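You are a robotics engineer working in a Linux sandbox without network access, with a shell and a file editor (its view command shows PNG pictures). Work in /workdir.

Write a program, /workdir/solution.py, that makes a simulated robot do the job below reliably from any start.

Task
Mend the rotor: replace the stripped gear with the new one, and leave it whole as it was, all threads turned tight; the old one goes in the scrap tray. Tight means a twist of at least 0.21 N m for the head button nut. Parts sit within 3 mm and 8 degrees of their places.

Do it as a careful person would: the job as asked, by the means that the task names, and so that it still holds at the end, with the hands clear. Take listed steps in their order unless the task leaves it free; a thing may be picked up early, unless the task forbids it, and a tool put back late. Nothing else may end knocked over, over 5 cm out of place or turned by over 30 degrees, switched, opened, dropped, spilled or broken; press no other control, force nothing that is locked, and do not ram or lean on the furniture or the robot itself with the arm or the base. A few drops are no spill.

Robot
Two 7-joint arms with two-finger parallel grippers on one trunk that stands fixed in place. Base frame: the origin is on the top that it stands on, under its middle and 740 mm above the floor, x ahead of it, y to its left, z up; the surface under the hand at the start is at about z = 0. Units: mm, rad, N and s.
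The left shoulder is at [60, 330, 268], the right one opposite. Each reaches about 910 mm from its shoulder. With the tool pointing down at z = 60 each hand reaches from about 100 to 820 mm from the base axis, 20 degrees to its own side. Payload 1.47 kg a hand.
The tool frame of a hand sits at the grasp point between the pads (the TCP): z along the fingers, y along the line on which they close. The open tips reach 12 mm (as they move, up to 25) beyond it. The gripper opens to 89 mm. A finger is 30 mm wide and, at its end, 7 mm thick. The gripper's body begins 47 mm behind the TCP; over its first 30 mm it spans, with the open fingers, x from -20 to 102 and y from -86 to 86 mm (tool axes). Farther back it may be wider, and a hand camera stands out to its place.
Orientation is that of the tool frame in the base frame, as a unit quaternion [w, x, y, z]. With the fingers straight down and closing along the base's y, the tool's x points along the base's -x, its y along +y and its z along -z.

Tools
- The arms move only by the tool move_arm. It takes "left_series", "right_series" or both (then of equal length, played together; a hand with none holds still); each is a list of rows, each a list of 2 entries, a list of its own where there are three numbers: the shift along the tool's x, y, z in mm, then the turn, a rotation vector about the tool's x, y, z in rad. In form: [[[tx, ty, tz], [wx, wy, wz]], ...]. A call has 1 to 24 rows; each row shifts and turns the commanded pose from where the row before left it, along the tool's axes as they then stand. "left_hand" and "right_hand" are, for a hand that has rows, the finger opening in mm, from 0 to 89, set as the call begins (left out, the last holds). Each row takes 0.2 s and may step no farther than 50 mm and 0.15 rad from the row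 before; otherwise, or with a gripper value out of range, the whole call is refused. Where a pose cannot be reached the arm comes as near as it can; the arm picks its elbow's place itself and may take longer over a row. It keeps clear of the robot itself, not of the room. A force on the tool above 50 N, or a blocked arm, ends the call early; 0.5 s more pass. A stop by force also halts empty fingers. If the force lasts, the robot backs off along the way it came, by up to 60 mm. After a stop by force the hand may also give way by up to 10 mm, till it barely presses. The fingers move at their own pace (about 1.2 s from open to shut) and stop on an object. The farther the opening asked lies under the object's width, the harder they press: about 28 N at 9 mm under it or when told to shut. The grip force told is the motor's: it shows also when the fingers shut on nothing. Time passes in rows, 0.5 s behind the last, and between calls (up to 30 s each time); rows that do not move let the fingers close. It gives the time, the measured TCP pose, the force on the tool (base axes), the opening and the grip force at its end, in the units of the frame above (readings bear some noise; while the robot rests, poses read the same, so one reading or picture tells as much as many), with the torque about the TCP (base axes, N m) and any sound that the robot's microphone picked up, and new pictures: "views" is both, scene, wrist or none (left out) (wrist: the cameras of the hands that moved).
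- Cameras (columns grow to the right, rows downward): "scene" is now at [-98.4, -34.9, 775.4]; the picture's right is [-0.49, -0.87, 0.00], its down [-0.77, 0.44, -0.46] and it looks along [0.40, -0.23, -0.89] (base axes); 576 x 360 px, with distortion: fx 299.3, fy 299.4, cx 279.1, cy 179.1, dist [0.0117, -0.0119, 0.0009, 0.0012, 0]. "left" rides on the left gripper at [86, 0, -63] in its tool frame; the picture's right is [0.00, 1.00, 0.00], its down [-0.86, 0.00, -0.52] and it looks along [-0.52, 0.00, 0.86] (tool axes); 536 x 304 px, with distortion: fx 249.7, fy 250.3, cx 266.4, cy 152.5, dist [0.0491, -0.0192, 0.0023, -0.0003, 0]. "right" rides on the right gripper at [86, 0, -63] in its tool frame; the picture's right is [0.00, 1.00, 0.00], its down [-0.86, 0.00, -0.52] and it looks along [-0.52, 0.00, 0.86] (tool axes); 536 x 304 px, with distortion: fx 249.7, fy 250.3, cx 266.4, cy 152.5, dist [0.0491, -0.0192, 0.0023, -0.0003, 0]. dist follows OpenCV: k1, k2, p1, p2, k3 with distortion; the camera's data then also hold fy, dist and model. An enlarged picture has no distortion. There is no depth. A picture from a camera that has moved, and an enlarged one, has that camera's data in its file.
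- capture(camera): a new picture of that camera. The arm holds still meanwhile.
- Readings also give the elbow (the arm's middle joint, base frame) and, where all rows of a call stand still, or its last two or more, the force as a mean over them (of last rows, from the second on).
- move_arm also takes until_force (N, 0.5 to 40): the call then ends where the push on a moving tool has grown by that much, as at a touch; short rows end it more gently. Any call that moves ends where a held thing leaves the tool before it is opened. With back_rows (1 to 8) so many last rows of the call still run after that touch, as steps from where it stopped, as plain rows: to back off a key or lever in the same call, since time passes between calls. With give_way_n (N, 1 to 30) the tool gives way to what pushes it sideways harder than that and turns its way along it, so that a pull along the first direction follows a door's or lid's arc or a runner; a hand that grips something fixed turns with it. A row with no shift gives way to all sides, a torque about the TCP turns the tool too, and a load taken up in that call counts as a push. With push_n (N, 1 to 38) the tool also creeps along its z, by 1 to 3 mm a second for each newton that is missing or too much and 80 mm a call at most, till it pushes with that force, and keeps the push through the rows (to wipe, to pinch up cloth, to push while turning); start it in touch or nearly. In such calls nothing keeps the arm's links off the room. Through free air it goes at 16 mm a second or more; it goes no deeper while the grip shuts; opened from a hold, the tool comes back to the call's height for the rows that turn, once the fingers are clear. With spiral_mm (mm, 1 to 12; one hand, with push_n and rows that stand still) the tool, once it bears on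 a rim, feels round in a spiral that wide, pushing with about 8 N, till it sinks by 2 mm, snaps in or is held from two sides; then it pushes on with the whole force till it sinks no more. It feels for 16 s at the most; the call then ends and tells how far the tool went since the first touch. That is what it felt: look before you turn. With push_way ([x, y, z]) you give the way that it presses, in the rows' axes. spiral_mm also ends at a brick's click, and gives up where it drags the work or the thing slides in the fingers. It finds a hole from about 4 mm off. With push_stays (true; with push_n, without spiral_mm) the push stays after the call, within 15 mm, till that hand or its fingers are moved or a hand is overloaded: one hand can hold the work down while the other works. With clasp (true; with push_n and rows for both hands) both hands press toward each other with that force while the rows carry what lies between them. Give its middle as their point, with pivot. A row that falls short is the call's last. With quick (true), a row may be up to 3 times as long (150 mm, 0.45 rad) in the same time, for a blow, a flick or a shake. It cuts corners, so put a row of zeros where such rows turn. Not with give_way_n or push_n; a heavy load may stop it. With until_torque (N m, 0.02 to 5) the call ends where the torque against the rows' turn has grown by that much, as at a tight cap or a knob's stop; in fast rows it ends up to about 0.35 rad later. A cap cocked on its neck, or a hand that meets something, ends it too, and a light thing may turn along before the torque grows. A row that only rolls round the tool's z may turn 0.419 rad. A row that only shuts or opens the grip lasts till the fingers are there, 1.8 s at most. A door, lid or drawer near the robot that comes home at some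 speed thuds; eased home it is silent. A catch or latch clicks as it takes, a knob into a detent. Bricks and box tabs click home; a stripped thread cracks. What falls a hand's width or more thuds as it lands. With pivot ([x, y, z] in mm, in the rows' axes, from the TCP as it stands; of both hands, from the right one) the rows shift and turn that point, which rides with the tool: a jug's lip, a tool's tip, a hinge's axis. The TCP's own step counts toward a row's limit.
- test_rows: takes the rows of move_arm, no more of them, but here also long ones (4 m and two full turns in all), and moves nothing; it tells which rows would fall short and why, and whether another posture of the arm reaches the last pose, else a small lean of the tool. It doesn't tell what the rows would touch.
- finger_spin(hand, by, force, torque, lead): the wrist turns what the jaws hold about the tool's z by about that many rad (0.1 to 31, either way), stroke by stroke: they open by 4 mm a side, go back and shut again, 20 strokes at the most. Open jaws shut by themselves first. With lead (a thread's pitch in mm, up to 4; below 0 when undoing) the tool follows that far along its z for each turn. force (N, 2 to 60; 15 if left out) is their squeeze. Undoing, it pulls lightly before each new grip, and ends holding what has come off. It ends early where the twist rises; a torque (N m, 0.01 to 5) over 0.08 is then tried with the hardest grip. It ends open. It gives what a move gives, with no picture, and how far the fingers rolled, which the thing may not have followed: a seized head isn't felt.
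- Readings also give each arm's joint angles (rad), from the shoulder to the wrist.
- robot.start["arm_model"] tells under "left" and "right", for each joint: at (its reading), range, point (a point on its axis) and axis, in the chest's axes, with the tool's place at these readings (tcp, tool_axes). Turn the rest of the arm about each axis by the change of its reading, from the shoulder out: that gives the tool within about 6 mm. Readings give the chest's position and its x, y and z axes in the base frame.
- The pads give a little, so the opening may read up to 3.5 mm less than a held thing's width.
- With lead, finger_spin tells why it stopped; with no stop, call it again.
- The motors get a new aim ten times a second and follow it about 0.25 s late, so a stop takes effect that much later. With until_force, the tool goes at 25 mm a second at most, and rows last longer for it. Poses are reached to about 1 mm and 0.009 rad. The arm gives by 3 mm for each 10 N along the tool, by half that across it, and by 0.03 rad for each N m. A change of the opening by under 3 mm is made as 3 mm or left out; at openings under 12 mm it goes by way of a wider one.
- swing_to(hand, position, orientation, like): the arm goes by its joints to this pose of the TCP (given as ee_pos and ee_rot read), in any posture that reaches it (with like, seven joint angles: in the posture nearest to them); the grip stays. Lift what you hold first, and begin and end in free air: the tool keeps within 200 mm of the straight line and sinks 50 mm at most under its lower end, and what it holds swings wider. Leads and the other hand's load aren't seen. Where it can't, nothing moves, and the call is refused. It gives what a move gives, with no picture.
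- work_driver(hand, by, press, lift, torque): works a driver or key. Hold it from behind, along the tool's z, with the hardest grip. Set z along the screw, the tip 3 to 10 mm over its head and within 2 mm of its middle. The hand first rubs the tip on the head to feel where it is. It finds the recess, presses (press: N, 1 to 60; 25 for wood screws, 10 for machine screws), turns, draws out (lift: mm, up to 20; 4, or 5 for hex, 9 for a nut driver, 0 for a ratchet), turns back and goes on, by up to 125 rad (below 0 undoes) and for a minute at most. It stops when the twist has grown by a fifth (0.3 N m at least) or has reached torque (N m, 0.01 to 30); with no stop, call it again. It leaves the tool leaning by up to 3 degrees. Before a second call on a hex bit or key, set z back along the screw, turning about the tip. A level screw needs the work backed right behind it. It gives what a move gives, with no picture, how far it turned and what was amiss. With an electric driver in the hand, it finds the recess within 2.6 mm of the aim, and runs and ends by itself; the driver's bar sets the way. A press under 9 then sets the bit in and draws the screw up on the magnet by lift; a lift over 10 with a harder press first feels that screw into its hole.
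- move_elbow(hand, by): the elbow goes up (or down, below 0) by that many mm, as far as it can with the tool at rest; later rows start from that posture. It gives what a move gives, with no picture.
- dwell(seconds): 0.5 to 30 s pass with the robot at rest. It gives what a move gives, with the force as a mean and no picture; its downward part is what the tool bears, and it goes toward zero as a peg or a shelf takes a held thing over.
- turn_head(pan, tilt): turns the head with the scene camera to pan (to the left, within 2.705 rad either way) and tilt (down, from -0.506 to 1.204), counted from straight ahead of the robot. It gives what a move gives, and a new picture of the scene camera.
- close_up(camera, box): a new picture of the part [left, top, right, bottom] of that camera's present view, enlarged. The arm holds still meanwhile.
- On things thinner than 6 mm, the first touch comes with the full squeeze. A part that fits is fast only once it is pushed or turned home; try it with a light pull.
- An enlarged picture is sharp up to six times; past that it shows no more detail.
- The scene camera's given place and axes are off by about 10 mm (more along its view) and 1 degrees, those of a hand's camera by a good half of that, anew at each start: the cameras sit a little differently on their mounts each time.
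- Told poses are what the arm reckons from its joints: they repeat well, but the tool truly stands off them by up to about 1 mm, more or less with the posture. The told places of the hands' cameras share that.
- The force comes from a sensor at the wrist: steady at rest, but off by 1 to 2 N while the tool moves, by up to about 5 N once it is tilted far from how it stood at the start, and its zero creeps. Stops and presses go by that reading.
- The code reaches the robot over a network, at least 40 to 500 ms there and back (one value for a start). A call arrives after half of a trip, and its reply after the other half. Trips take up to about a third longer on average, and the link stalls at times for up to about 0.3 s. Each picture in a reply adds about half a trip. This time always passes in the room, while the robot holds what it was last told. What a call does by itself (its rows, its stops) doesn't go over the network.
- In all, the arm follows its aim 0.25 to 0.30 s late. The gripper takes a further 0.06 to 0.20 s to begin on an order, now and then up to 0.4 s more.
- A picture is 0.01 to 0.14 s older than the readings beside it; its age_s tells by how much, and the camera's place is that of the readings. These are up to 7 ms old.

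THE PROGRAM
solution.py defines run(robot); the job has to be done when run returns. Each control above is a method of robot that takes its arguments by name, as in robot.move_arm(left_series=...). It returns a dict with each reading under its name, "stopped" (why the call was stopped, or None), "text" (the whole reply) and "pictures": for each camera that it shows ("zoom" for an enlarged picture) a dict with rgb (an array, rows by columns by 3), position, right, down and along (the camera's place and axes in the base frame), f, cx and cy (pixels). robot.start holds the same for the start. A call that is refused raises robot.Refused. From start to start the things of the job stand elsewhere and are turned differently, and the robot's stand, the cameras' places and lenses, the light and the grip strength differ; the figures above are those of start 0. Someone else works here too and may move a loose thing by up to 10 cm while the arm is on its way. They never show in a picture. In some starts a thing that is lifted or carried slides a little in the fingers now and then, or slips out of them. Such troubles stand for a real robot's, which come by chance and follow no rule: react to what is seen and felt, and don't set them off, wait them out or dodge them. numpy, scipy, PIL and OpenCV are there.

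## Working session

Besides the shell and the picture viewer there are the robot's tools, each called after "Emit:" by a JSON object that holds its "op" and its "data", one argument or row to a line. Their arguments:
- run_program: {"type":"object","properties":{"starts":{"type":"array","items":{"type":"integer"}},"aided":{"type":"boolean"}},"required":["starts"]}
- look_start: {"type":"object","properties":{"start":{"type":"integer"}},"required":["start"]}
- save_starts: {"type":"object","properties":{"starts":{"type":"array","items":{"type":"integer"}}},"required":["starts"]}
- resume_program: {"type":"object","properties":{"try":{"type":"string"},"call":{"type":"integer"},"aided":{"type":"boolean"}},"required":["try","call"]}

Start 0 reads:
time: 0.0
left_ee_pos: [461.4, -28.3, 355.1]
left_ee_rot: [0.0, 0.0, 1.0, 0.001]
left_contact_force: [0.0, 0.0, 0.0]
left_moment: [0.0, 0.0, 0.0]
left_finger_gap: 88.8
left_grasp_force: 0.1
left_joint angles: [0.548, 0.229, 0.216, 1.396, -0.049, 1.522, -2.381]
left_elbow: [154.2, 259.8, 542.2]
right_ee_pos: [377.4, -501.6, 353.0]
right_ee_rot: [0.001, 0.0, 1.0, 0.0]
right_contact_force: [0.0, 0.0, 0.0]
right_moment: [0.0, 0.0, 0.0]
right_finger_gap: 88.8
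right_grasp_force: 0.1
right_joint angles: [-1.08, -0.45, 0.45, 2.066, 0.192, 1.485, 2.454]
right_elbow: [40.0, -244.1, 552.0]
chest position: [0.1, -0.1, 268.1]
chest axes: [[1.0, 0.0, 0.0], [0.0, 1.0, 0.0], [0.0, 0.0, 1.0]]
head pan, tilt: [-0.515, 1.089]
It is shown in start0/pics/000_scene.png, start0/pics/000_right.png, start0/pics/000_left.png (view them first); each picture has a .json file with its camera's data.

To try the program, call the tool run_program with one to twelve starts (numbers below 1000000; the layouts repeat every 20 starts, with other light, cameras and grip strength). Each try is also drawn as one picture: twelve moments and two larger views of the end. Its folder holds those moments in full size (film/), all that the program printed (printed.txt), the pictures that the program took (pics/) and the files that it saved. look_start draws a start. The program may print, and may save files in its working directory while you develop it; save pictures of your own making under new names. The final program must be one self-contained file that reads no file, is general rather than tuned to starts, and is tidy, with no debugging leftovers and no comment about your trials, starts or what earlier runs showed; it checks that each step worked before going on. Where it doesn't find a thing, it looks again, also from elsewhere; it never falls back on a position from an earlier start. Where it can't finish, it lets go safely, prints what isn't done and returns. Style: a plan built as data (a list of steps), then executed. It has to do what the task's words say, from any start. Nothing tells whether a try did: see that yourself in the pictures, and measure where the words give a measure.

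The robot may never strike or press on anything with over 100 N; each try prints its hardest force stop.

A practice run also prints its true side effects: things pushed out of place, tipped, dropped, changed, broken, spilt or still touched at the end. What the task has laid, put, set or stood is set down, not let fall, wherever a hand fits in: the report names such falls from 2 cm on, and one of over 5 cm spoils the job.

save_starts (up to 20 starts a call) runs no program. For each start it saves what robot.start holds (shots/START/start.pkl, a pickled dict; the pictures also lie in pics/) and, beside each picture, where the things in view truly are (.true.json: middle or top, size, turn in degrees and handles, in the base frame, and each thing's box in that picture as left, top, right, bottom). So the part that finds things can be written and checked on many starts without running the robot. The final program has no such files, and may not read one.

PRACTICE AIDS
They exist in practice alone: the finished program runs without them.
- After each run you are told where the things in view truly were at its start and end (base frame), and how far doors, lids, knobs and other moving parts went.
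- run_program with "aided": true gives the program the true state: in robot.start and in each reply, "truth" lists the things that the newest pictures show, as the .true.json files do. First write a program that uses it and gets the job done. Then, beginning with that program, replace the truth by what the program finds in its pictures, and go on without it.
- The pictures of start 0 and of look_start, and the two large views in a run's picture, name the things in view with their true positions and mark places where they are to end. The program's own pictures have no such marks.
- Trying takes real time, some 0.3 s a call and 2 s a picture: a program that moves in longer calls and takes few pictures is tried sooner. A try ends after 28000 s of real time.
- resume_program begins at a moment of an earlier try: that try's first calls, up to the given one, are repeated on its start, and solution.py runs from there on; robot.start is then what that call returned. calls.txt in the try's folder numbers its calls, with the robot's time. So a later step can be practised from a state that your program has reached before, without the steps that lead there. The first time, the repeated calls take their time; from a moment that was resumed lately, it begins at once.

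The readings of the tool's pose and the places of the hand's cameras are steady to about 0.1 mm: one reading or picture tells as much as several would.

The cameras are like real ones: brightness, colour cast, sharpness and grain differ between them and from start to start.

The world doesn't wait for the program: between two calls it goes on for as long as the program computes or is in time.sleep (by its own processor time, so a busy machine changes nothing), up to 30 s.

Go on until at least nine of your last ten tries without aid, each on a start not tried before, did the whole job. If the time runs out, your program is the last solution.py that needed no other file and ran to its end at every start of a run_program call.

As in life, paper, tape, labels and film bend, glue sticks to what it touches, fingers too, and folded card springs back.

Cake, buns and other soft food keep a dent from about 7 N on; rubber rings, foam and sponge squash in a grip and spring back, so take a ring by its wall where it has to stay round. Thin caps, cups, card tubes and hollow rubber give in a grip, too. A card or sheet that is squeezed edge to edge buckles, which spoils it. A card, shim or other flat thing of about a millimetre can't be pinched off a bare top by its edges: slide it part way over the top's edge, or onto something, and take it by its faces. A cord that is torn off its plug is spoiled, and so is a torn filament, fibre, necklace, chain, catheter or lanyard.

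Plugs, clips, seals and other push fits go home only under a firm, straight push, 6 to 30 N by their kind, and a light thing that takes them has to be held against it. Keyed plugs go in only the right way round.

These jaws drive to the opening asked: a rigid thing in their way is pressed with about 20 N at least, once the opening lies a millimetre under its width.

```bash
cd /workdir; ls -laR . | head -50; cat start0/pics/*.json; nproc; python3 -c "import cv2, numpy, scipy; print(cv2.__version__, numpy.__version__, scipy.__version__)"
```

```text
.:
total 16
drwxr-xr-x  4 agent agent 4096 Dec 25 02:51 .
drwxr-xr-x 22 root  root  4096 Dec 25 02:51 ..
drwxr-xr-x  2 agent agent 4096 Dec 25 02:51 pics
drwxr-xr-x  3 agent agent 4096 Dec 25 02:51 start0

./pics:
total 8
drwxr-xr-x 2 agent agent 4096 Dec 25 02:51 .
drwxr-xr-x 4 agent agent 4096 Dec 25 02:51 ..

./start0:
total 12
drwxr-xr-x 3 agent agent 4096 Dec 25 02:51 .
drwxr-xr-x 4 agent agent 4096 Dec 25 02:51 ..
drwxr-xr-x 2 agent agent 4096 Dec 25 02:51 pics

./start0/pics:
total 708
drwxr-xr-x 2 agent agent   4096 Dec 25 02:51 .
drwxr-xr-x 3 agent agent   4096 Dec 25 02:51 ..
-rw-r--r-- 1 agent agent    271 Jan  1  1970 000_left.json
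-rw-r--r-- 1 agent agent 192568 Jan  1  1970 000_left.png
-rw-r--r-- 1 agent agent    268 Jan  1  1970 000_right.json
-rw-r--r-- 1 agent agent 213068 Jan  1  1970 000_right.png
-rw-r--r-- 1 agent agent    274 Jan  1  1970 000_scene.json
-rw-r--r-- 1 agent agent 289782 Jan  1  1970 000_scene.png
{"position": [375.7, -28.1, 418.5], "right": [0.0006, 1.0, 0.0018], "down": [0.8563, -0.0015, 0.5164], "along": [0.5164, 0.0012, -0.8563], "f": 249.7, "cx": 266.4, "cy": 152.5, "fy": 250.3, "dist": [0.0491, -0.0192, 0.0023, -0.0003, 0], "model": "radial", "age_s": 0.039}{"position": [291.0, -501.4, 415.8], "right": [-0.0, 1.0, 0.0004], "down": [0.8547, -0.0002, 0.519], "along": [0.519, 0.0004, -0.8547], "f": 249.7, "cx": 266.4, "cy": 152.5, "fy": 250.3, "dist": [0.0491, -0.0192, 0.0023, -0.0003, 0], "model": "radial", "age_s": 0.049}{"position": [-98.4, -34.9, 775.4], "right": [-0.4922, -0.8705, 0.0], "down": [-0.7718, 0.4364, -0.4626], "along": [0.4027, -0.2277, -0.8866], "f": 299.3, "cx": 279.1, "cy": 179.1, "fy": 299.4, "dist": [0.0117, -0.0119, 0.0009, 0.0012, 0], "model": "radial", "age_s": 0.027}2
4.12.0 2.3.5 1.16.1
```

View /workdir/start0/pics/000_scene.png

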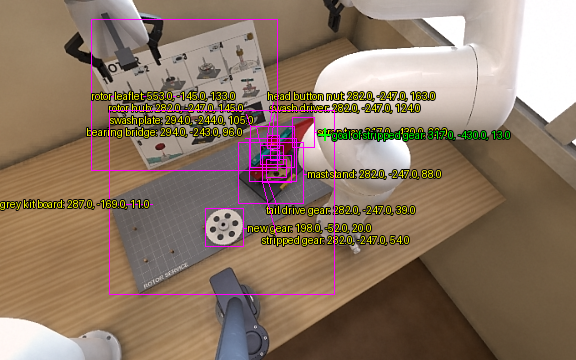

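View /workdir/start0/pics/000_right.png

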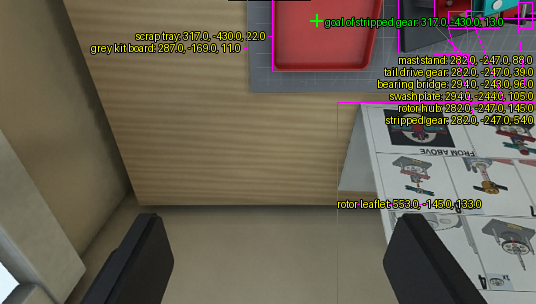

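View /workdir/start0/pics/000_left.png

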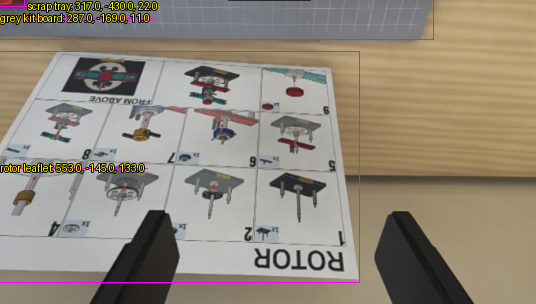

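Emit:
{"op": "save_starts", "data": {
  "starts": [0,1,2,3,4,5,6,7,8,9,10,11,12,13,14,15,16,17,18,19]
}}

```text
shots/0: start.pkl, pics/000_scene.true.json, pics/000_right.true.json, pics/000_left.true.json
shots/1: start.pkl, pics/000_scene.true.json, pics/000_right.true.json, pics/000_left.true.json
shots/2: start.pkl, pics/000_scene.true.json, pics/000_right.true.json, pics/000_left.true.json
shots/3: start.pkl, pics/000_scene.true.json, pics/000_right.true.json, pics/000_left.true.json
shots/4: start.pkl, pics/000_scene.true.json, pics/000_right.true.json, pics/000_left.true.json
shots/5: start.pkl, pics/000_scene.true.json, pics/000_right.true.json, pics/000_left.true.json
shots/6: start.pkl, pics/000_scene.true.json, pics/000_right.true.json, pics/000_left.true.json
shots/7: start.pkl, pics/000_scene.true.json, pics/000_right.true.json, pics/000_left.true.json
shots/8: start.pkl, pics/000_scene.true.json, pics/000_right.true.json, pics/000_left.true.json
shots/9: start.pkl, pics/000_scene.true.json, pics/000_right.true.json, pics/000_left.true.json
shots/10: start.pkl, pics/000_scene.true.json, pics/000_right.true.json, pics/000_left.true.json
shots/11: start.pkl, pics/000_scene.true.json, pics/000_right.true.json, pics/000_left.true.json
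shots/12: start.pkl, pics/000_scene.true.json, pics/000_right.true.json, pics/000_left.true.json
shots/13: start.pkl, pics/000_scene.true.json, pics/000_right.true.json, pics/000_left.true.json
shots/14: start.pkl, pics/000_scene.true.json, pics/000_right.true.json, pics/000_left.true.json
shots/15: start.pkl, pics/000_scene.true.json, pics/000_right.true.json, pics/000_left.true.json
shots/16: start.pkl, pics/000_scene.true.json, pics/000_right.true.json, pics/000_left.true.json
shots/17: start.pkl, pics/000_scene.true.json, pics/000_right.true.json, pics/000_left.true.json
shots/18: start.pkl, pics/000_scene.true.json, pics/000_right.true.json, pics/000_left.true.json
shots/19: start.pkl, pics/000_scene.true.json, pics/000_right.true.json, pics/000_left.true.json
```

Emit:
{"op": "look_start", "data": {
  "start": 1
}}

```text
time: 0.0
left_ee_pos: [386.7, -60.9, 305.0]
left_ee_rot: [0.001, 0.003, 1.0, 0.0]
left_contact_force: [0.0, 0.0, 0.0]
left_moment: [0.0, 0.0, 0.0]
left_finger_gap: 88.8
left_grasp_force: 0.0
left_joint angles: [0.801, 0.103, 0.079, 1.698, -0.01, 1.339, -2.264]
left_elbow: [114.0, 268.0, 553.9]
right_ee_pos: [425.3, -496.0, 396.0]
right_ee_rot: [0.0, 0.0, 1.0, 0.0]
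right_contact_force: [0.0, 0.0, 0.0]
right_moment: [0.0, 0.0, 0.0]
right_finger_gap: 88.8
right_grasp_force: 0.1
right_joint angles: [-1.257, -0.318, 0.668, 1.801, 0.195, 1.593, 2.534]
right_elbow: [75.1, -270.0, 559.2]
chest position: [-0.0, -0.0, 268.0]
chest axes: [[1.0, 0.0, 0.0], [0.0, 1.0, 0.0], [0.0, 0.0, 1.0]]
head pan, tilt: [-0.241, 1.126]
pictures: runs/002_start1/pics/000_scene.png, runs/002_start1/pics/000_right.png, runs/002_start1/pics/000_left.png
```

```bash
cd /workdir; ls -R shots/0 runs; cat shots/0/pics/000_scene.true.json; echo; python3 -c "
import pickle
d=pickle.load(open('shots/0/start.pkl','rb'))
for k,v in d.items():
    if k=='pictures':
        for c,p in v.items(): print(c,{a:(b if a!='rgb' else b.shape) for a,b in p.items()})
    else: print(k,repr(v))
"
```

```text
runs:
002_start1

runs/002_start1:
pics

runs/002_start1/pics:
000_left.json
000_left.png
000_right.json
000_right.png
000_scene.json
000_scene.png

shots/0:
pics
start.pkl

shots/0/pics:
000_left.json
000_left.png
000_left.true.json
000_right.json
000_right.png
000_right.true.json
000_scene.json
000_scene.png
000_scene.true.json
{"time_s": 0.0, "things": [{"name": "mast stand", "centre": [282.0, -247.0, 88.0], "size": [170.0, 120.0, 157.0], "yaw": -72.0, "tilt": 0, "foot_top_z": [9.0, 166.0], "box": [238, 142, 303, 203]}, {"name": "tail drive gear", "centre": [282.0, -247.0, 39.0], "size": [72.0, 72.0, 8.0], "yaw": -72.0, "tilt": 0, "foot_top_z": [35.0, 43.0], "box": [266, 159, 286, 177]}, {"name": "new gear", "centre": [198.0, -52.0, 20.0], "size": [100.0, 100.0, 22.0], "yaw": -43.0, "tilt": 0, "foot_top_z": [9.0, 31.0], "box": [205, 208, 243, 246]}, {"name": "bearing bridge", "centre": [294.0, -243.0, 96.0], "size": [152.0, 55.0, 34.0], "yaw": -72.0, "tilt": 0, "foot_top_z":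 [79.0, 113.0], "box": [249, 138, 296, 181]}, {"name": "swashplate", "centre": [294.0, -244.0, 105.0], "size": [44.0, 68.0, 24.0], "yaw": -72.0, "tilt": 0, "foot_top_z": [93.0, 117.0], "box": [260, 145, 283, 164]}, {"name": "swash driver", "centre": [282.0, -247.0, 124.0], "size": [48.0, 31.0, 14.0], "yaw": -72.0, "tilt": 0, "foot_top_z": [117.0, 131.0], "box": [270, 150, 279, 160]}, {"name": "rotor hub", "centre": [282.0, -247.0, 145.0], "size": [148.0, 24.0, 20.0], "yaw": -72.0, "tilt": 0, "foot_top_z": [135.0, 155.0], "box": [250, 126, 294, 167]}, {"name": "head button nut", "centre": [282.0, -247.0, 163.0], "size": [32.0, 32.0, 16.0], "yaw": -72.0, "tilt": 0, "foot_top_z": [155.0, 171.0], "box": [267, 135, 279, 148]}, {"name": "stripped gear", "centre": [282.0, -247.0, 54.0], "size": [100.0, 100.0, 22.0], "yaw": -72.0, "tilt": 0, "foot_top_z": [43.0, 65.0], "box": [262, 155, 291, 182]}, {"name": "scrap", "top": [317.0, -430.0, 13.0], "size": [134.0, 134.0], "yaw": -90.0}, {"name": "rotor leaflet", "centre": [553.0, -145.0, 133.0], "size": [420.0, 193.0, 265.0], "yaw": -93.0, "tilt": 0, "foot_top_z": [0.0, 265.0], "box": [91, 19, 277, 170]}, {"name": "scrap tray", "centre": [317.0, -430.0, 22.0], "size": [140.0, 140.0, 25.0], "yaw": -90.0, "tilt": 0, "foot_top_z": [9.0, 34.0], "box": [292, 117, 314, 147]}, {"name": "grey kit board", "centre": [287.0, -169.0, 11.0], "size": [730.0, 280.0, 21.0], "yaw": -90.0, "tilt": 0, "foot_top_z": [0.0, 21.0], "box": [109, 110, 334, 294]}]}
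stopped None
text 'time: 0.0\nleft_ee_pos: [461.4, -28.3, 355.1]\nleft_ee_rot: [0.0, 0.0, 1.0, 0.001]\nleft_contact_force: [0.0, 0.0, 0.0]\nleft_moment: [0.0, 0.0, 0.0]\nleft_finger_gap: 88.8\nleft_grasp_force: 0.1\nleft_joint angles: [0.548, 0.229, 0.216, 1.396, -0.049, 1.522, -2.381]\nleft_elbow: [154.2, 259.8, 542.2]\nright_ee_pos: [377.4, -501.6, 353.0]\nright_ee_rot: [0.001, 0.0, 1.0, 0.0]\nright_contact_force: [0.0, 0.0, 0.0]\nright_moment: [0.0, 0.0, 0.0]\nright_finger_gap: 88.8\nright_grasp_force: 0.1\nright_joint angles: [-1.08, -0.45, 0.45, 2.066, 0.192, 1.485, 2.454]\nright_elbow: [40.0, -244.1, 552.0]\nchest position: [0.1, -0.1, 268.1]\nchest axes: [[1.0, 0.0, 0.0], [0.0, 1.0, 0.0], [0.0, 0.0, 1.0]]\nhead pan, tilt: [-0.515, 1.089]'
time 0.0
left_ee_pos [461.4, -28.3, 355.1]
left_ee_rot [0.0, 0.0, 1.0, 0.001]
left_contact_force [0.0, 0.0, 0.0]
left_moment [0.0, 0.0, 0.0]
left_finger_gap 88.8
left_grasp_force 0.1
left_joint angles [0.548, 0.229, 0.216, 1.396, -0.049, 1.522, -2.381]
left_elbow [154.2, 259.8, 542.2]
right_ee_pos [377.4, -501.6, 353.0]
right_ee_rot [0.001, 0.0, 1.0, 0.0]
right_contact_force [0.0, 0.0, 0.0]
right_moment [0.0, 0.0, 0.0]
right_finger_gap 88.8
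right_grasp_force 0.1
right_joint angles [-1.08, -0.45, 0.45, 2.066, 0.192, 1.485, 2.454]
right_elbow [40.0, -244.1, 552.0]
chest position [0.1, -0.1, 268.1]
chest axes [[1.0, 0.0, 0.0], [0.0, 1.0, 0.0], [0.0, 0.0, 1.0]]
head pan, tilt [-0.515, 1.089]
scene {'position': array([-98.4, -34.9, 775.4]), 'right': array([-0.4922, -0.8705,  0.    ]), 'down': array([-0.7718,  0.4364, -0.4626]), 'along': array([ 0.4027, -0.2277, -0.8866]), 'f': 299.3, 'cx': 279.1, 'cy': 179.1, 'fy': 299.4, 'dist': array([ 0.0117, -0.0119,  0.0009,  0.0012,  0.    ]), 'model': 'radial', 'age_s': 0.027, 'rgb': (360, 576, 3)}
right {'position': array([ 291. , -501.4,  415.8]), 'right': array([-0.e+00,  1.e+00,  4.e-04]), 'down': array([ 8.547e-01, -2.000e-04,  5.190e-01]), 'along': array([ 5.190e-01,  4.000e-04, -8.547e-01]), 'f': 249.7, 'cx': 266.4, 'cy': 152.5, 'fy': 250.3, 'dist': array([ 0.0491, -0.0192,  0.0023, -0.0003,  0.    ]), 'model': 'radial', 'age_s': 0.049, 'rgb': (304, 536, 3)}
left {'position': array([375.7, -28.1, 418.5]), 'right': array([6.0e-04, 1.0e+00, 1.8e-03]), 'down': array([ 0.8563, -0.0015,  0.5164]), 'along': array([ 0.5164,  0.0012, -0.8563]), 'f': 249.7, 'cx': 266.4, 'cy': 152.5, 'fy': 250.3, 'dist': array([ 0.0491, -0.0192,  0.0023, -0.0003,  0.    ]), 'model': 'radial', 'age_s': 0.039, 'rgb': (304, 536, 3)}
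arm_model {'left': {'at': [0.54856, 0.22934, 0.21555, 1.39609, -0.04904, 1.52263, -2.38115], 'range': [[-3.05433, 3.05433], [-2.02458, 2.05949], [-3.05433, 3.05433], [-0.05236, 3.15905], [-3.05433, 3.05433], [-1.65806, 3.10669], [-3.05433, 3.05433]], 'point': [[60.0, 330.0, 0.0], [60.0, 330.0, 0.0], [116.8, 295.3, 285.4], [153.6, 259.6, 273.7], [406.7, 23.8, 334.0], [406.7, 23.8, 334.0], [461.6, -28.5, 236.9]], 'axis': [[0.0, 0.0, -1.0], [0.5214, 0.8533, 0.0], [-0.194, 0.1186, -0.9738], [0.6871, 0.7249, -0.0486], [-0.7232, 0.6888, 0.0495], [0.6897, 0.7241, 0.0004], [0.0008, -0.0013, 1.0]], 'slides': [False, False, False, False, False, False, False], 'tcp': [461.5, -28.3, 87.1], 'tool_axes': [[-1.0, 0.0006, 0.0008], [0.0006, 1.0, 0.0013], [-0.0008, 0.0013, -1.0]]}, 'right': {'at': [-1.08071, -0.45099, 0.44942, 2.06682, 0.19234, 1.48597, 2.45428], 'range': [[-3.05433, 3.05433], [-2.02458, 2.05949], [-3.05433, 3.05433], [-0.05236, 3.15905], [-3.05433, 3.05433], [-1.65806, 3.10669], [-3.05433, 3.05433]], 'point': [[60.0, -330.0, 0.0], [60.0, -330.0, 0.0], [-0.1, -217.3, 263.7], [40.1, -244.1, 284.4], [318.1, -453.3, 331.7], [318.1, -453.3, 331.7], [377.1, -501.5, 234.8]], 'axis': [[0.0, 0.0, 1.0], [0.8823, 0.4706, 0.0], [-0.2051, 0.3845, 0.9], [0.6106, 0.769, -0.1894], [0.7703, -0.6322, -0.0831], [0.6345, 0.773, 0.0011], [0.0019, -0.0001, -1.0]], 'slides': [False, False, False, False, False, False, False], 'tcp': [377.3, -501.5, 85.0], 'tool_axes': [[-1.0, 0.0, -0.0019], [0.0, 1.0, -0.0001], [0.0019, -0.0001, -1.0]]}}
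```

View /workdir/runs/002_start1/pics/000_scene.png

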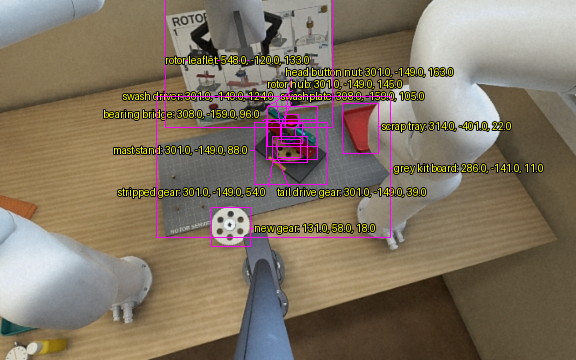

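```bash
cd /workdir; python3 -c "
import json,pickle
for s in range(20):
    T={}
    for c in ['scene','left','right']:
        for t in json.load(open(f'shots/{s}/pics/000_{c}.true.json'))['things']:
            T.setdefault(t['name'],t)
    d=pickle.load(open(f'shots/{s}/start.pkl','rb'))
    print('---',s,d['left_ee_pos'],d['right_ee_pos'],d['head pan, tilt'],d['chest position'])
    for n,t in T.items():
        if n in ('scrap','tail drive gear'): continue
        print('   ',n,t.get('centre',t.get('top')),t['size'],t['yaw'],t.get('tilt'),t.get('foot_top_z'), {k:v for k,v in t.items() if k not in ('name','centre','size','yaw','tilt','foot_top_z','box','top')} or '')
" | head -150
```

```text
--- 0 [461.4, -28.3, 355.1] [377.4, -501.6, 353.0] [-0.515, 1.089] [0.1, -0.1, 268.1]
    mast stand [282.0, -247.0, 88.0] [170.0, 120.0, 157.0] -72.0 0 [9.0, 166.0] 
    new gear [198.0, -52.0, 20.0] [100.0, 100.0, 22.0] -43.0 0 [9.0, 31.0] 
    bearing bridge [294.0, -243.0, 96.0] [152.0, 55.0, 34.0] -72.0 0 [79.0, 113.0] 
    swashplate [294.0, -244.0, 105.0] [44.0, 68.0, 24.0] -72.0 0 [93.0, 117.0] 
    swash driver [282.0, -247.0, 124.0] [48.0, 31.0, 14.0] -72.0 0 [117.0, 131.0] 
    rotor hub [282.0, -247.0, 145.0] [148.0, 24.0, 20.0] -72.0 0 [135.0, 155.0] 
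    head button nut [282.0, -247.0, 163.0] [32.0, 32.0, 16.0] -72.0 0 [155.0, 171.0] 
    stripped gear [282.0, -247.0, 54.0] [100.0, 100.0, 22.0] -72.0 0 [43.0, 65.0] 
    rotor leaflet [553.0, -145.0, 133.0] [420.0, 193.0, 265.0] -93.0 0 [0.0, 265.0] 
    scrap tray [317.0, -430.0, 22.0] [140.0, 140.0, 25.0] -90.0 0 [9.0, 34.0] 
    grey kit board [287.0, -169.0, 11.0] [730.0, 280.0, 21.0] -90.0 0 [0.0, 21.0] 
--- 1 [386.7, -60.9, 305.0] [425.3, -496.0, 396.0] [-0.241, 1.126] [-0.0, -0.0, 268.0]
    mast stand [301.0, -149.0, 88.0] [170.0, 120.0, 157.0] -146.0 0 [9.0, 166.0] 
    new gear [131.0, 58.0, 18.0] [100.0, 100.0, 22.0] 106.0 8 [-2.0, 37.0] 
    bearing bridge [308.0, -159.0, 96.0] [152.0, 55.0, 34.0] -146.0 0 [79.0, 113.0] 
    swashplate [308.0, -159.0, 105.0] [44.0, 68.0, 24.0] -146.0 0 [93.0, 117.0] 
    swash driver [301.0, -149.0, 124.0] [48.0, 31.0, 14.0] -146.0 0 [117.0, 131.0] 
    rotor hub [301.0, -149.0, 145.0] [148.0, 24.0, 20.0] -146.0 0 [135.0, 155.0] 
    head button nut [301.0, -149.0, 163.0] [32.0, 32.0, 16.0] -146.0 0 [155.0, 171.0] 
    stripped gear [301.0, -149.0, 54.0] [100.0, 100.0, 22.0] -146.0 0 [43.0, 65.0] 
    rotor leaflet [548.0, -120.0, 133.0] [420.0, 193.0, 265.0] -92.0 0 [0.0, 265.0] 
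    grey kit board [286.0, -141.0, 11.0] [730.0, 280.0, 21.0] -90.0 0 [0.0, 21.0] 
    scrap tray [314.0, -401.0, 22.0] [140.0, 140.0, 25.0] -90.0 0 [9.0, 34.0] 
--- 2 [391.0, -21.1, 370.6] [317.6, -391.9, 389.1] [-0.482, 1.114] [0.0, 0.1, 268.0]
    mast stand [270.0, -166.0, 88.0] [170.0, 120.0, 157.0] -87.0 0 [9.0, 166.0] 
    new gear [171.0, -7.0, 20.0] [100.0, 100.0, 22.0] -94.0 0 [9.0, 31.0] 
    bearing bridge [282.0, -165.0, 96.0] [152.0, 55.0, 34.0] -87.0 0 [79.0, 113.0] 
    swashplate [282.0, -165.0, 105.0] [44.0, 68.0, 24.0] -87.0 0 [93.0, 117.0] 
    swash driver [270.0, -166.0, 124.0] [48.0, 31.0, 14.0] -87.0 0 [117.0, 131.0] 
    rotor hub [270.0, -166.0, 145.0] [148.0, 24.0, 20.0] -87.0 0 [135.0, 155.0] 
    head button nut [270.0, -166.0, 163.0] [32.0, 32.0, 16.0] -87.0 0 [155.0, 171.0] 
    stripped gear [270.0, -166.0, 54.0] [100.0, 100.0, 22.0] -87.0 0 [43.0, 65.0] 
    rotor leaflet [554.0, -130.0, 133.0] [420.0, 193.0, 265.0] -91.0 0 [0.0, 265.0] 
    scrap tray [320.0, -400.0, 22.0] [140.0, 140.0, 25.0] -90.0 0 [9.0, 34.0] 
    grey kit board [290.0, -140.0, 11.0] [730.0, 280.0, 21.0] -90.0 0 [0.0, 21.0] 
--- 3 [462.6, -7.4, 330.1] [366.9, -531.4, 411.2] [-0.688, 1.148] [0.1, 0.1, 267.9]
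    mast stand [268.0, -181.0, 88.0] [170.0, 120.0, 157.0] -75.0 0 [9.0, 166.0] 
    new gear [154.0, 25.0, 20.0] [100.0, 100.0, 22.0] 33.0 0 [9.0, 31.0] 
    bearing bridge [280.0, -177.0, 96.0] [152.0, 55.0, 34.0] -75.0 0 [79.0, 113.0] 
    swashplate [279.0, -178.0, 105.0] [44.0, 68.0, 24.0] -75.0 0 [93.0, 117.0] 
    swash driver [268.0, -181.0, 124.0] [48.0, 31.0, 14.0] -75.0 0 [117.0, 131.0] 
    rotor hub [268.0, -181.0, 145.0] [148.0, 24.0, 20.0] -75.0 0 [135.0, 155.0] 
    head button nut [268.0, -181.0, 163.0] [32.0, 32.0, 16.0] -75.0 0 [155.0, 171.0] 
    stripped gear [268.0, -181.0, 54.0] [100.0, 100.0, 22.0] -75.0 0 [43.0, 65.0] 
    rotor leaflet [555.0, -123.0, 133.0] [420.0, 193.0, 265.0] -91.0 0 [0.0, 265.0] 
    grey kit board [290.0, -140.0, 11.0] [730.0, 280.0, 21.0] -90.0 0 [0.0, 21.0] 
    scrap tray [320.0, -400.0, 22.0] [140.0, 140.0, 25.0] -90.0 0 [9.0, 34.0] 
--- 4 [316.4, -48.3, 384.9] [305.1, -430.1, 394.8] [-0.166, 1.136] [0.1, 0.1, 268.1]
    mast stand [270.0, -135.0, 88.0] [170.0, 120.0, 157.0] -94.0 0 [9.0, 166.0] 
    new gear [168.0, 109.0, 20.0] [100.0, 100.0, 22.0] -160.0 0 [9.0, 31.0] 
    bearing bridge [282.0, -135.0, 96.0] [152.0, 55.0, 34.0] -94.0 0 [79.0, 113.0] 
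    swashplate [282.0, -135.0, 105.0] [44.0, 68.0, 24.0] -94.0 0 [93.0, 117.0] 
    swash driver [270.0, -135.0, 124.0] [48.0, 31.0, 14.0] -94.0 0 [117.0, 131.0] 
    rotor hub [270.0, -135.0, 145.0] [148.0, 24.0, 20.0] -94.0 0 [135.0, 155.0] 
    head button nut [270.0, -135.0, 163.0] [32.0, 32.0, 16.0] -94.0 0 [155.0, 171.0] 
    stripped gear [270.0, -135.0, 54.0] [100.0, 100.0, 22.0] -94.0 0 [43.0, 65.0] 
    rotor leaflet [556.0, -68.0, 133.0] [420.0, 193.0, 265.0] -88.0 0 [0.0, 265.0] 
    grey kit board [290.0, -90.0, 11.0] [730.0, 280.0, 21.0] -90.0 0 [0.0, 21.0] 
    scrap tray [320.0, -350.0, 22.0] [140.0, 140.0, 25.0] -90.0 0 [9.0, 34.0] 
--- 5 [314.1, -62.7, 415.8] [412.6, -475.4, 330.1] [-0.349, 1.121] [0.0, 0.0, 268.1]
    mast stand [271.0, -179.0, 88.0] [170.0, 120.0, 157.0] -74.0 0 [9.0, 166.0] 
    new gear [149.0, 24.0, 20.0] [100.0, 100.0, 22.0] 99.0 0 [9.0, 31.0] 
    bearing bridge [283.0, -175.0, 96.0] [152.0, 55.0, 34.0] -74.0 0 [79.0, 113.0] 
    swashplate [282.0, -175.0, 105.0] [44.0, 68.0, 24.0] -74.0 0 [93.0, 117.0] 
    swash driver [271.0, -179.0, 124.0] [48.0, 31.0, 14.0] -74.0 0 [117.0, 131.0] 
    rotor hub [271.0, -179.0, 145.0] [148.0, 24.0, 20.0] -74.0 0 [135.0, 155.0] 
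    head button nut [271.0, -179.0, 163.0] [32.0, 32.0, 16.0] -74.0 0 [155.0, 171.0] 
    stripped gear [271.0, -179.0, 54.0] [100.0, 100.0, 22.0] -74.0 0 [43.0, 65.0] 
    scrap tray [315.0, -402.0, 22.0] [140.0, 140.0, 25.0] -89.0 0 [9.0, 34.0] 
    rotor leaflet [544.0, -122.0, 133.0] [420.0, 193.0, 265.0] -91.0 0 [0.0, 265.0] 
    grey kit board [280.0, -143.0, 11.0] [730.0, 280.0, 21.0] -89.0 0 [0.0, 21.0] 
--- 6 [319.6, -26.3, 376.0] [352.5, -535.2, 331.3] [-0.197, 1.131] [0.2, -0.1, 268.0]
    mast stand [304.0, -150.0, 88.0] [170.0, 120.0, 157.0] -94.0 0 [9.0, 166.0] 
    new gear [144.0, 58.0, 19.0] [100.0, 100.0, 22.0] 94.0 10 [0.0, 39.0] 
    bearing bridge [316.0, -151.0, 96.0] [152.0, 55.0, 34.0] -94.0 0 [79.0, 113.0] 
    swashplate [316.0, -151.0, 105.0] [44.0, 68.0, 24.0] -94.0 0 [93.0, 117.0] 
    swash driver [304.0, -150.0, 124.0] [48.0, 31.0, 14.0] -94.0 0 [117.0, 131.0] 
    rotor hub [304.0, -150.0, 145.0] [148.0, 24.0, 20.0] -94.0 0 [135.0, 156.0] 
    head button nut [304.0, -150.0, 163.0] [32.0, 32.0, 16.0] -94.0 0 [155.0, 171.0] 
    stripped gear [304.0, -150.0, 54.0] [100.0, 100.0, 22.0] -94.0 0 [43.0, 65.0] 
    scrap tray [320.0, -400.0, 22.0] [140.0, 140.0, 25.0] -90.0 0 [9.0, 34.0] 
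    grey kit board [290.0, -140.0, 11.0] [730.0, 280.0, 21.0] -90.0 0 [0.0, 21.0] 
    rotor leaflet [554.0, -221.0, 133.0] [420.0, 193.0, 265.0] -88.0 0 [0.0, 265.0] 
--- 7 [391.5, -16.5, 398.8] [186.0, -709.8, 390.9] [-0.206, 1.127] [0.2, 0.1, 268.0]
    mast stand [299.0, -160.0, 88.0] [170.0, 120.0, 157.0] -128.0 0 [9.0, 166.0] 
    new gear [139.0, 61.0, 19.0] [100.0, 100.0, 22.0] 12.0 10 [-2.0, 40.0] 
    bearing bridge [308.0, -168.0, 96.0] [152.0, 55.0, 34.0] -128.0 0 [79.0, 113.0] 
    swashplate [308.0, -167.0, 105.0] [44.0, 68.0, 24.0] -128.0 0 [93.0, 117.0] 
    swash driver [299.0, -160.0, 124.0] [48.0, 31.0, 14.0] -128.0 0 [117.0, 131.0] 
    rotor hub [299.0, -160.0, 145.0] [148.0, 24.0, 20.0] -128.0 0 [135.0, 155.0] 
    head button nut [299.0, -160.0, 163.0] [32.0, 32.0, 16.0] -128.0 0 [155.0, 171.0] 
    stripped gear [299.0, -160.0, 54.0] [100.0, 100.0, 22.0] -128.0 0 [43.0, 65.0] 
    rotor leaflet [540.0, -159.0, 133.0] [420.0, 193.0, 265.0] -91.0 0 [0.0, 265.0] 
    grey kit board [284.0, -159.0, 11.0] [730.0, 280.0, 21.0] -90.0 0 [0.0, 21.0] 
--- 8 [391.6, -10.1, 390.6] [370.0, -543.1, 395.2] [-0.209, 1.15] [-0.1, -0.0, 268.0]
    mast stand [259.0, -170.0, 88.0] [170.0, 120.0, 157.0] -98.0 0 [9.0, 166.0] 
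    new gear [147.0, 46.0, 20.0] [100.0, 100.0, 22.0] 144.0 10 [-4.0, 43.0] 
    bearing bridge [271.0, -172.0, 96.0] [152.0, 55.0, 34.0] -98.0 0 [79.0, 113.0] 
    swashplate [271.0, -171.0, 105.0] [44.0, 68.0, 24.0] -98.0 0 [93.0, 117.0] 
    swash driver [259.0, -170.0, 124.0] [48.0, 31.0, 14.0] -98.0 0 [117.0, 131.0] 
    rotor hub [259.0, -170.0, 145.0] [148.0, 24.0, 20.0] -98.0 0 [135.0, 155.0] 
    head button nut [259.0, -170.0, 163.0] [32.0, 32.0, 16.0] -98.0 0 [155.0, 171.0] 
    stripped gear [259.0, -170.0, 54.0] [100.0, 100.0, 22.0] -98.0 0 [43.0, 65.0] 
    rotor leaflet [544.0, -51.0, 133.0] [420.0, 193.0, 265.0] -89.0 0 [0.0, 265.0] 
    scrap tray [320.0, -400.0, 22.0] [140.0, 140.0, 25.0] -90.0 0 [9.0, 34.0] 
    grey kit board [290.0, -140.0, 11.0] [730.0, 280.0, 21.0] -90.0 0 [0.0, 21.0] 
--- 9 [392.3, -0.4, 421.7] [342.5, -434.8, 411.7] [-0.646, 1.122] [0.1, 0.1, 268.1]
    mast stand [294.0, -157.0, 88.0] [170.0, 120.0, 157.0] -76.0 0 [9.0, 166.0] 
    new gear [144.0, 51.0, 20.0] [100.0, 100.0, 22.0] -123.0 0 [9.0, 31.0] 
    bearing bridge [306.0, -154.0, 96.0] [152.0, 55.0, 34.0] -76.0 0 [79.0, 113.0] 
    swashplate [305.0, -154.0, 105.0] [44.0, 68.0, 24.0] -76.0 0 [93.0, 117.0] 
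    swash driver [294.0, -157.0, 124.0] [48.0, 31.0, 14.0] -76.0 0 [117.0, 131.0] 
    rotor hub [294.0, -157.0, 145.0] [148.0, 24.0, 20.0] -76.0 0 [135.0, 155.0] 
    head button nut [294.0, -157.0, 163.0] [32.0, 32.0, 16.0] -76.0 0 [155.0, 171.0] 
    stripped gear [294.0, -157.0, 54.0] [100.0, 100.0, 22.0] -76.0 0 [43.0, 65.0] 
    scrap tray [311.0, -402.0, 22.0] [140.0, 140.0, 25.0] -90.0 0 [9.0, 34.0] 
    rotor leaflet [550.0, -193.0, 133.0] [420.0, 193.0, 265.0] -90.0 0 [0.0, 265.0] 
--- 10 [462.4, -18.8, 350.1] [367.1, -525.2, 343.5] [-0.709, 1.065] [0.1, -0.1, 268.1]
    mast stand [255.0, -191.0, 88.0] [170.0, 120.0, 157.0] -67.0 0 [9.0, 166.0] 
    new gear [148.0, 47.0, 20.0] [100.0, 100.0, 22.0] -170.0 11 [-2.0, 41.0] 
    bearing bridge [266.0, -186.0, 96.0] [152.0, 55.0, 34.0] -67.0 0 [79.0, 113.0] 
    swashplate [266.0, -186.0, 105.0] [44.0, 68.0, 24.0] -67.0 0 [93.0, 117.0] 
    swash driver [255.0, -191.0, 124.0] [48.0, 31.0, 14.0] -67.0 0 [117.0, 131.0] 
    rotor hub [255.0, -191.0, 145.0] [148.0, 24.0, 20.0] -67.0 0 [135.0, 155.0] 
    head button nut [255.0, -191.0, 163.0] [32.0, 32.0, 16.0] -67.0 0 [155.0, 171.0] 
    stripped gear [255.0, -191.0, 54.0] [100.0, 100.0, 22.0] -67.0 0 [43.0, 65.0] 
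    rotor leaflet [558.0, -115.0, 133.0] [420.0, 193.0, 265.0] -86.0 0 [0.0, 265.0] 
    scrap tray [320.0, -400.0, 22.0] [140.0, 140.0, 25.0] -90.0 0 [9.0, 34.0] 
    grey kit board [290.0, -140.0, 11.0] [730.0, 280.0, 21.0] -90.0 0 [0.0, 21.0] 
--- 11 [318.6, -30.6, 399.3] [327.0, -327.9, 403.8] [-0.691, 1.052] [-0.0, -0.2, 268.0]
    mast stand [305.0, -140.0, 88.0] [170.0, 120.0, 157.0] -85.0 0 [9.0, 166.0] 
    new gear [140.0, 61.0, 19.0] [100.0, 100.0, 22.0] 170.0 9 [-1.0, 38.0] 
    bearing bridge [317.0, -139.0, 96.0] [152.0, 55.0, 34.0] -85.0 0 [79.0, 113.0] 
    swashplate [317.0, -139.0, 105.0] [44.0, 68.0, 24.0] -85.0 0 [93.0, 117.0] 
    swash driver [305.0, -140.0, 124.0] [48.0, 31.0, 14.0] -85.0 0 [117.0, 131.0] 
    rotor hub [305.0, -140.0, 145.0] [148.0, 24.0, 20.0] -85.0 0 [135.0, 155.0] 
    head button nut [305.0, -140.0, 163.0] [32.0, 32.0, 16.0] -85.0 0 [155.0, 171.0] 
    stripped gear [305.0, -140.0, 54.0] [100.0, 100.0, 22.0] -85.0 0 [43.0, 65.0] 
    scrap tray [320.0, -400.0, 22.0] [140.0, 140.0, 25.0] -90.0 0 [9.0, 34.0] 
    rotor leaflet [557.0, -134.0, 133.0] [420.0, 193.0, 265.0] -90.0 0 [0.0, 265.0] 
    grey kit board [290.0, -140.0, 11.0] [730.0, 280.0, 21.0] -90.0 0 [0.0, 21.0] 
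--- 12 [390.8, -24.5, 420.1] [385.9, -511.5, 331.5] [-0.307, 1.138] [0.0, -0.0, 268.0]
    mast stand [293.0, -144.0, 88.0] [170.0, 120.0, 157.0] -91.0 0 [9.0, 166.0] 
    new gear [142.0, -69.0, 19.0] [100.0, 100.0, 22.0] -117.0 9 [-3.0, 41.0] 
    bearing bridge [305.0, -144.0, 96.0] [152.0, 55.0, 34.0] -91.0 0 [79.0, 113.0] 
    swashplate [305.0, -144.0, 105.0] [44.0, 68.0, 24.0] -91.0 0 [93.0, 117.0] 
    swash driver [293.0, -144.0, 124.0] [48.0, 31.0, 14.0] -91.0 0 [117.0, 131.0] 
    rotor hub [293.0, -144.0, 145.0] [148.0, 24.0, 20.0] -91.0 0 [135.0, 155.0] 
    head button nut [293.0, -144.0, 163.0] [32.0, 32.0, 16.0] -91.0 0 [155.0, 171.0] Exception ignored on flushing sys.stdout:
BrokenPipeError: [Errno 32] Broken pipe
```

```bash
cd /workdir; python3 -c "
import pickle,numpy as np
from PIL import Image
for b in range(2):
    ims=[pickle.load(open(f'shots/{s}/start.pkl','rb'))['pictures']['scene']['rgb'] for s in range(b*10,b*10+10)]
    ims+= [np.zeros_like(ims[0])]*2
    Image.fromarray(np.vstack([np.hstack(ims[i*3:i*3+3]) for i in range(4)])).save(f'pics/m{b}.png')
"
```

```text
(no output)
```

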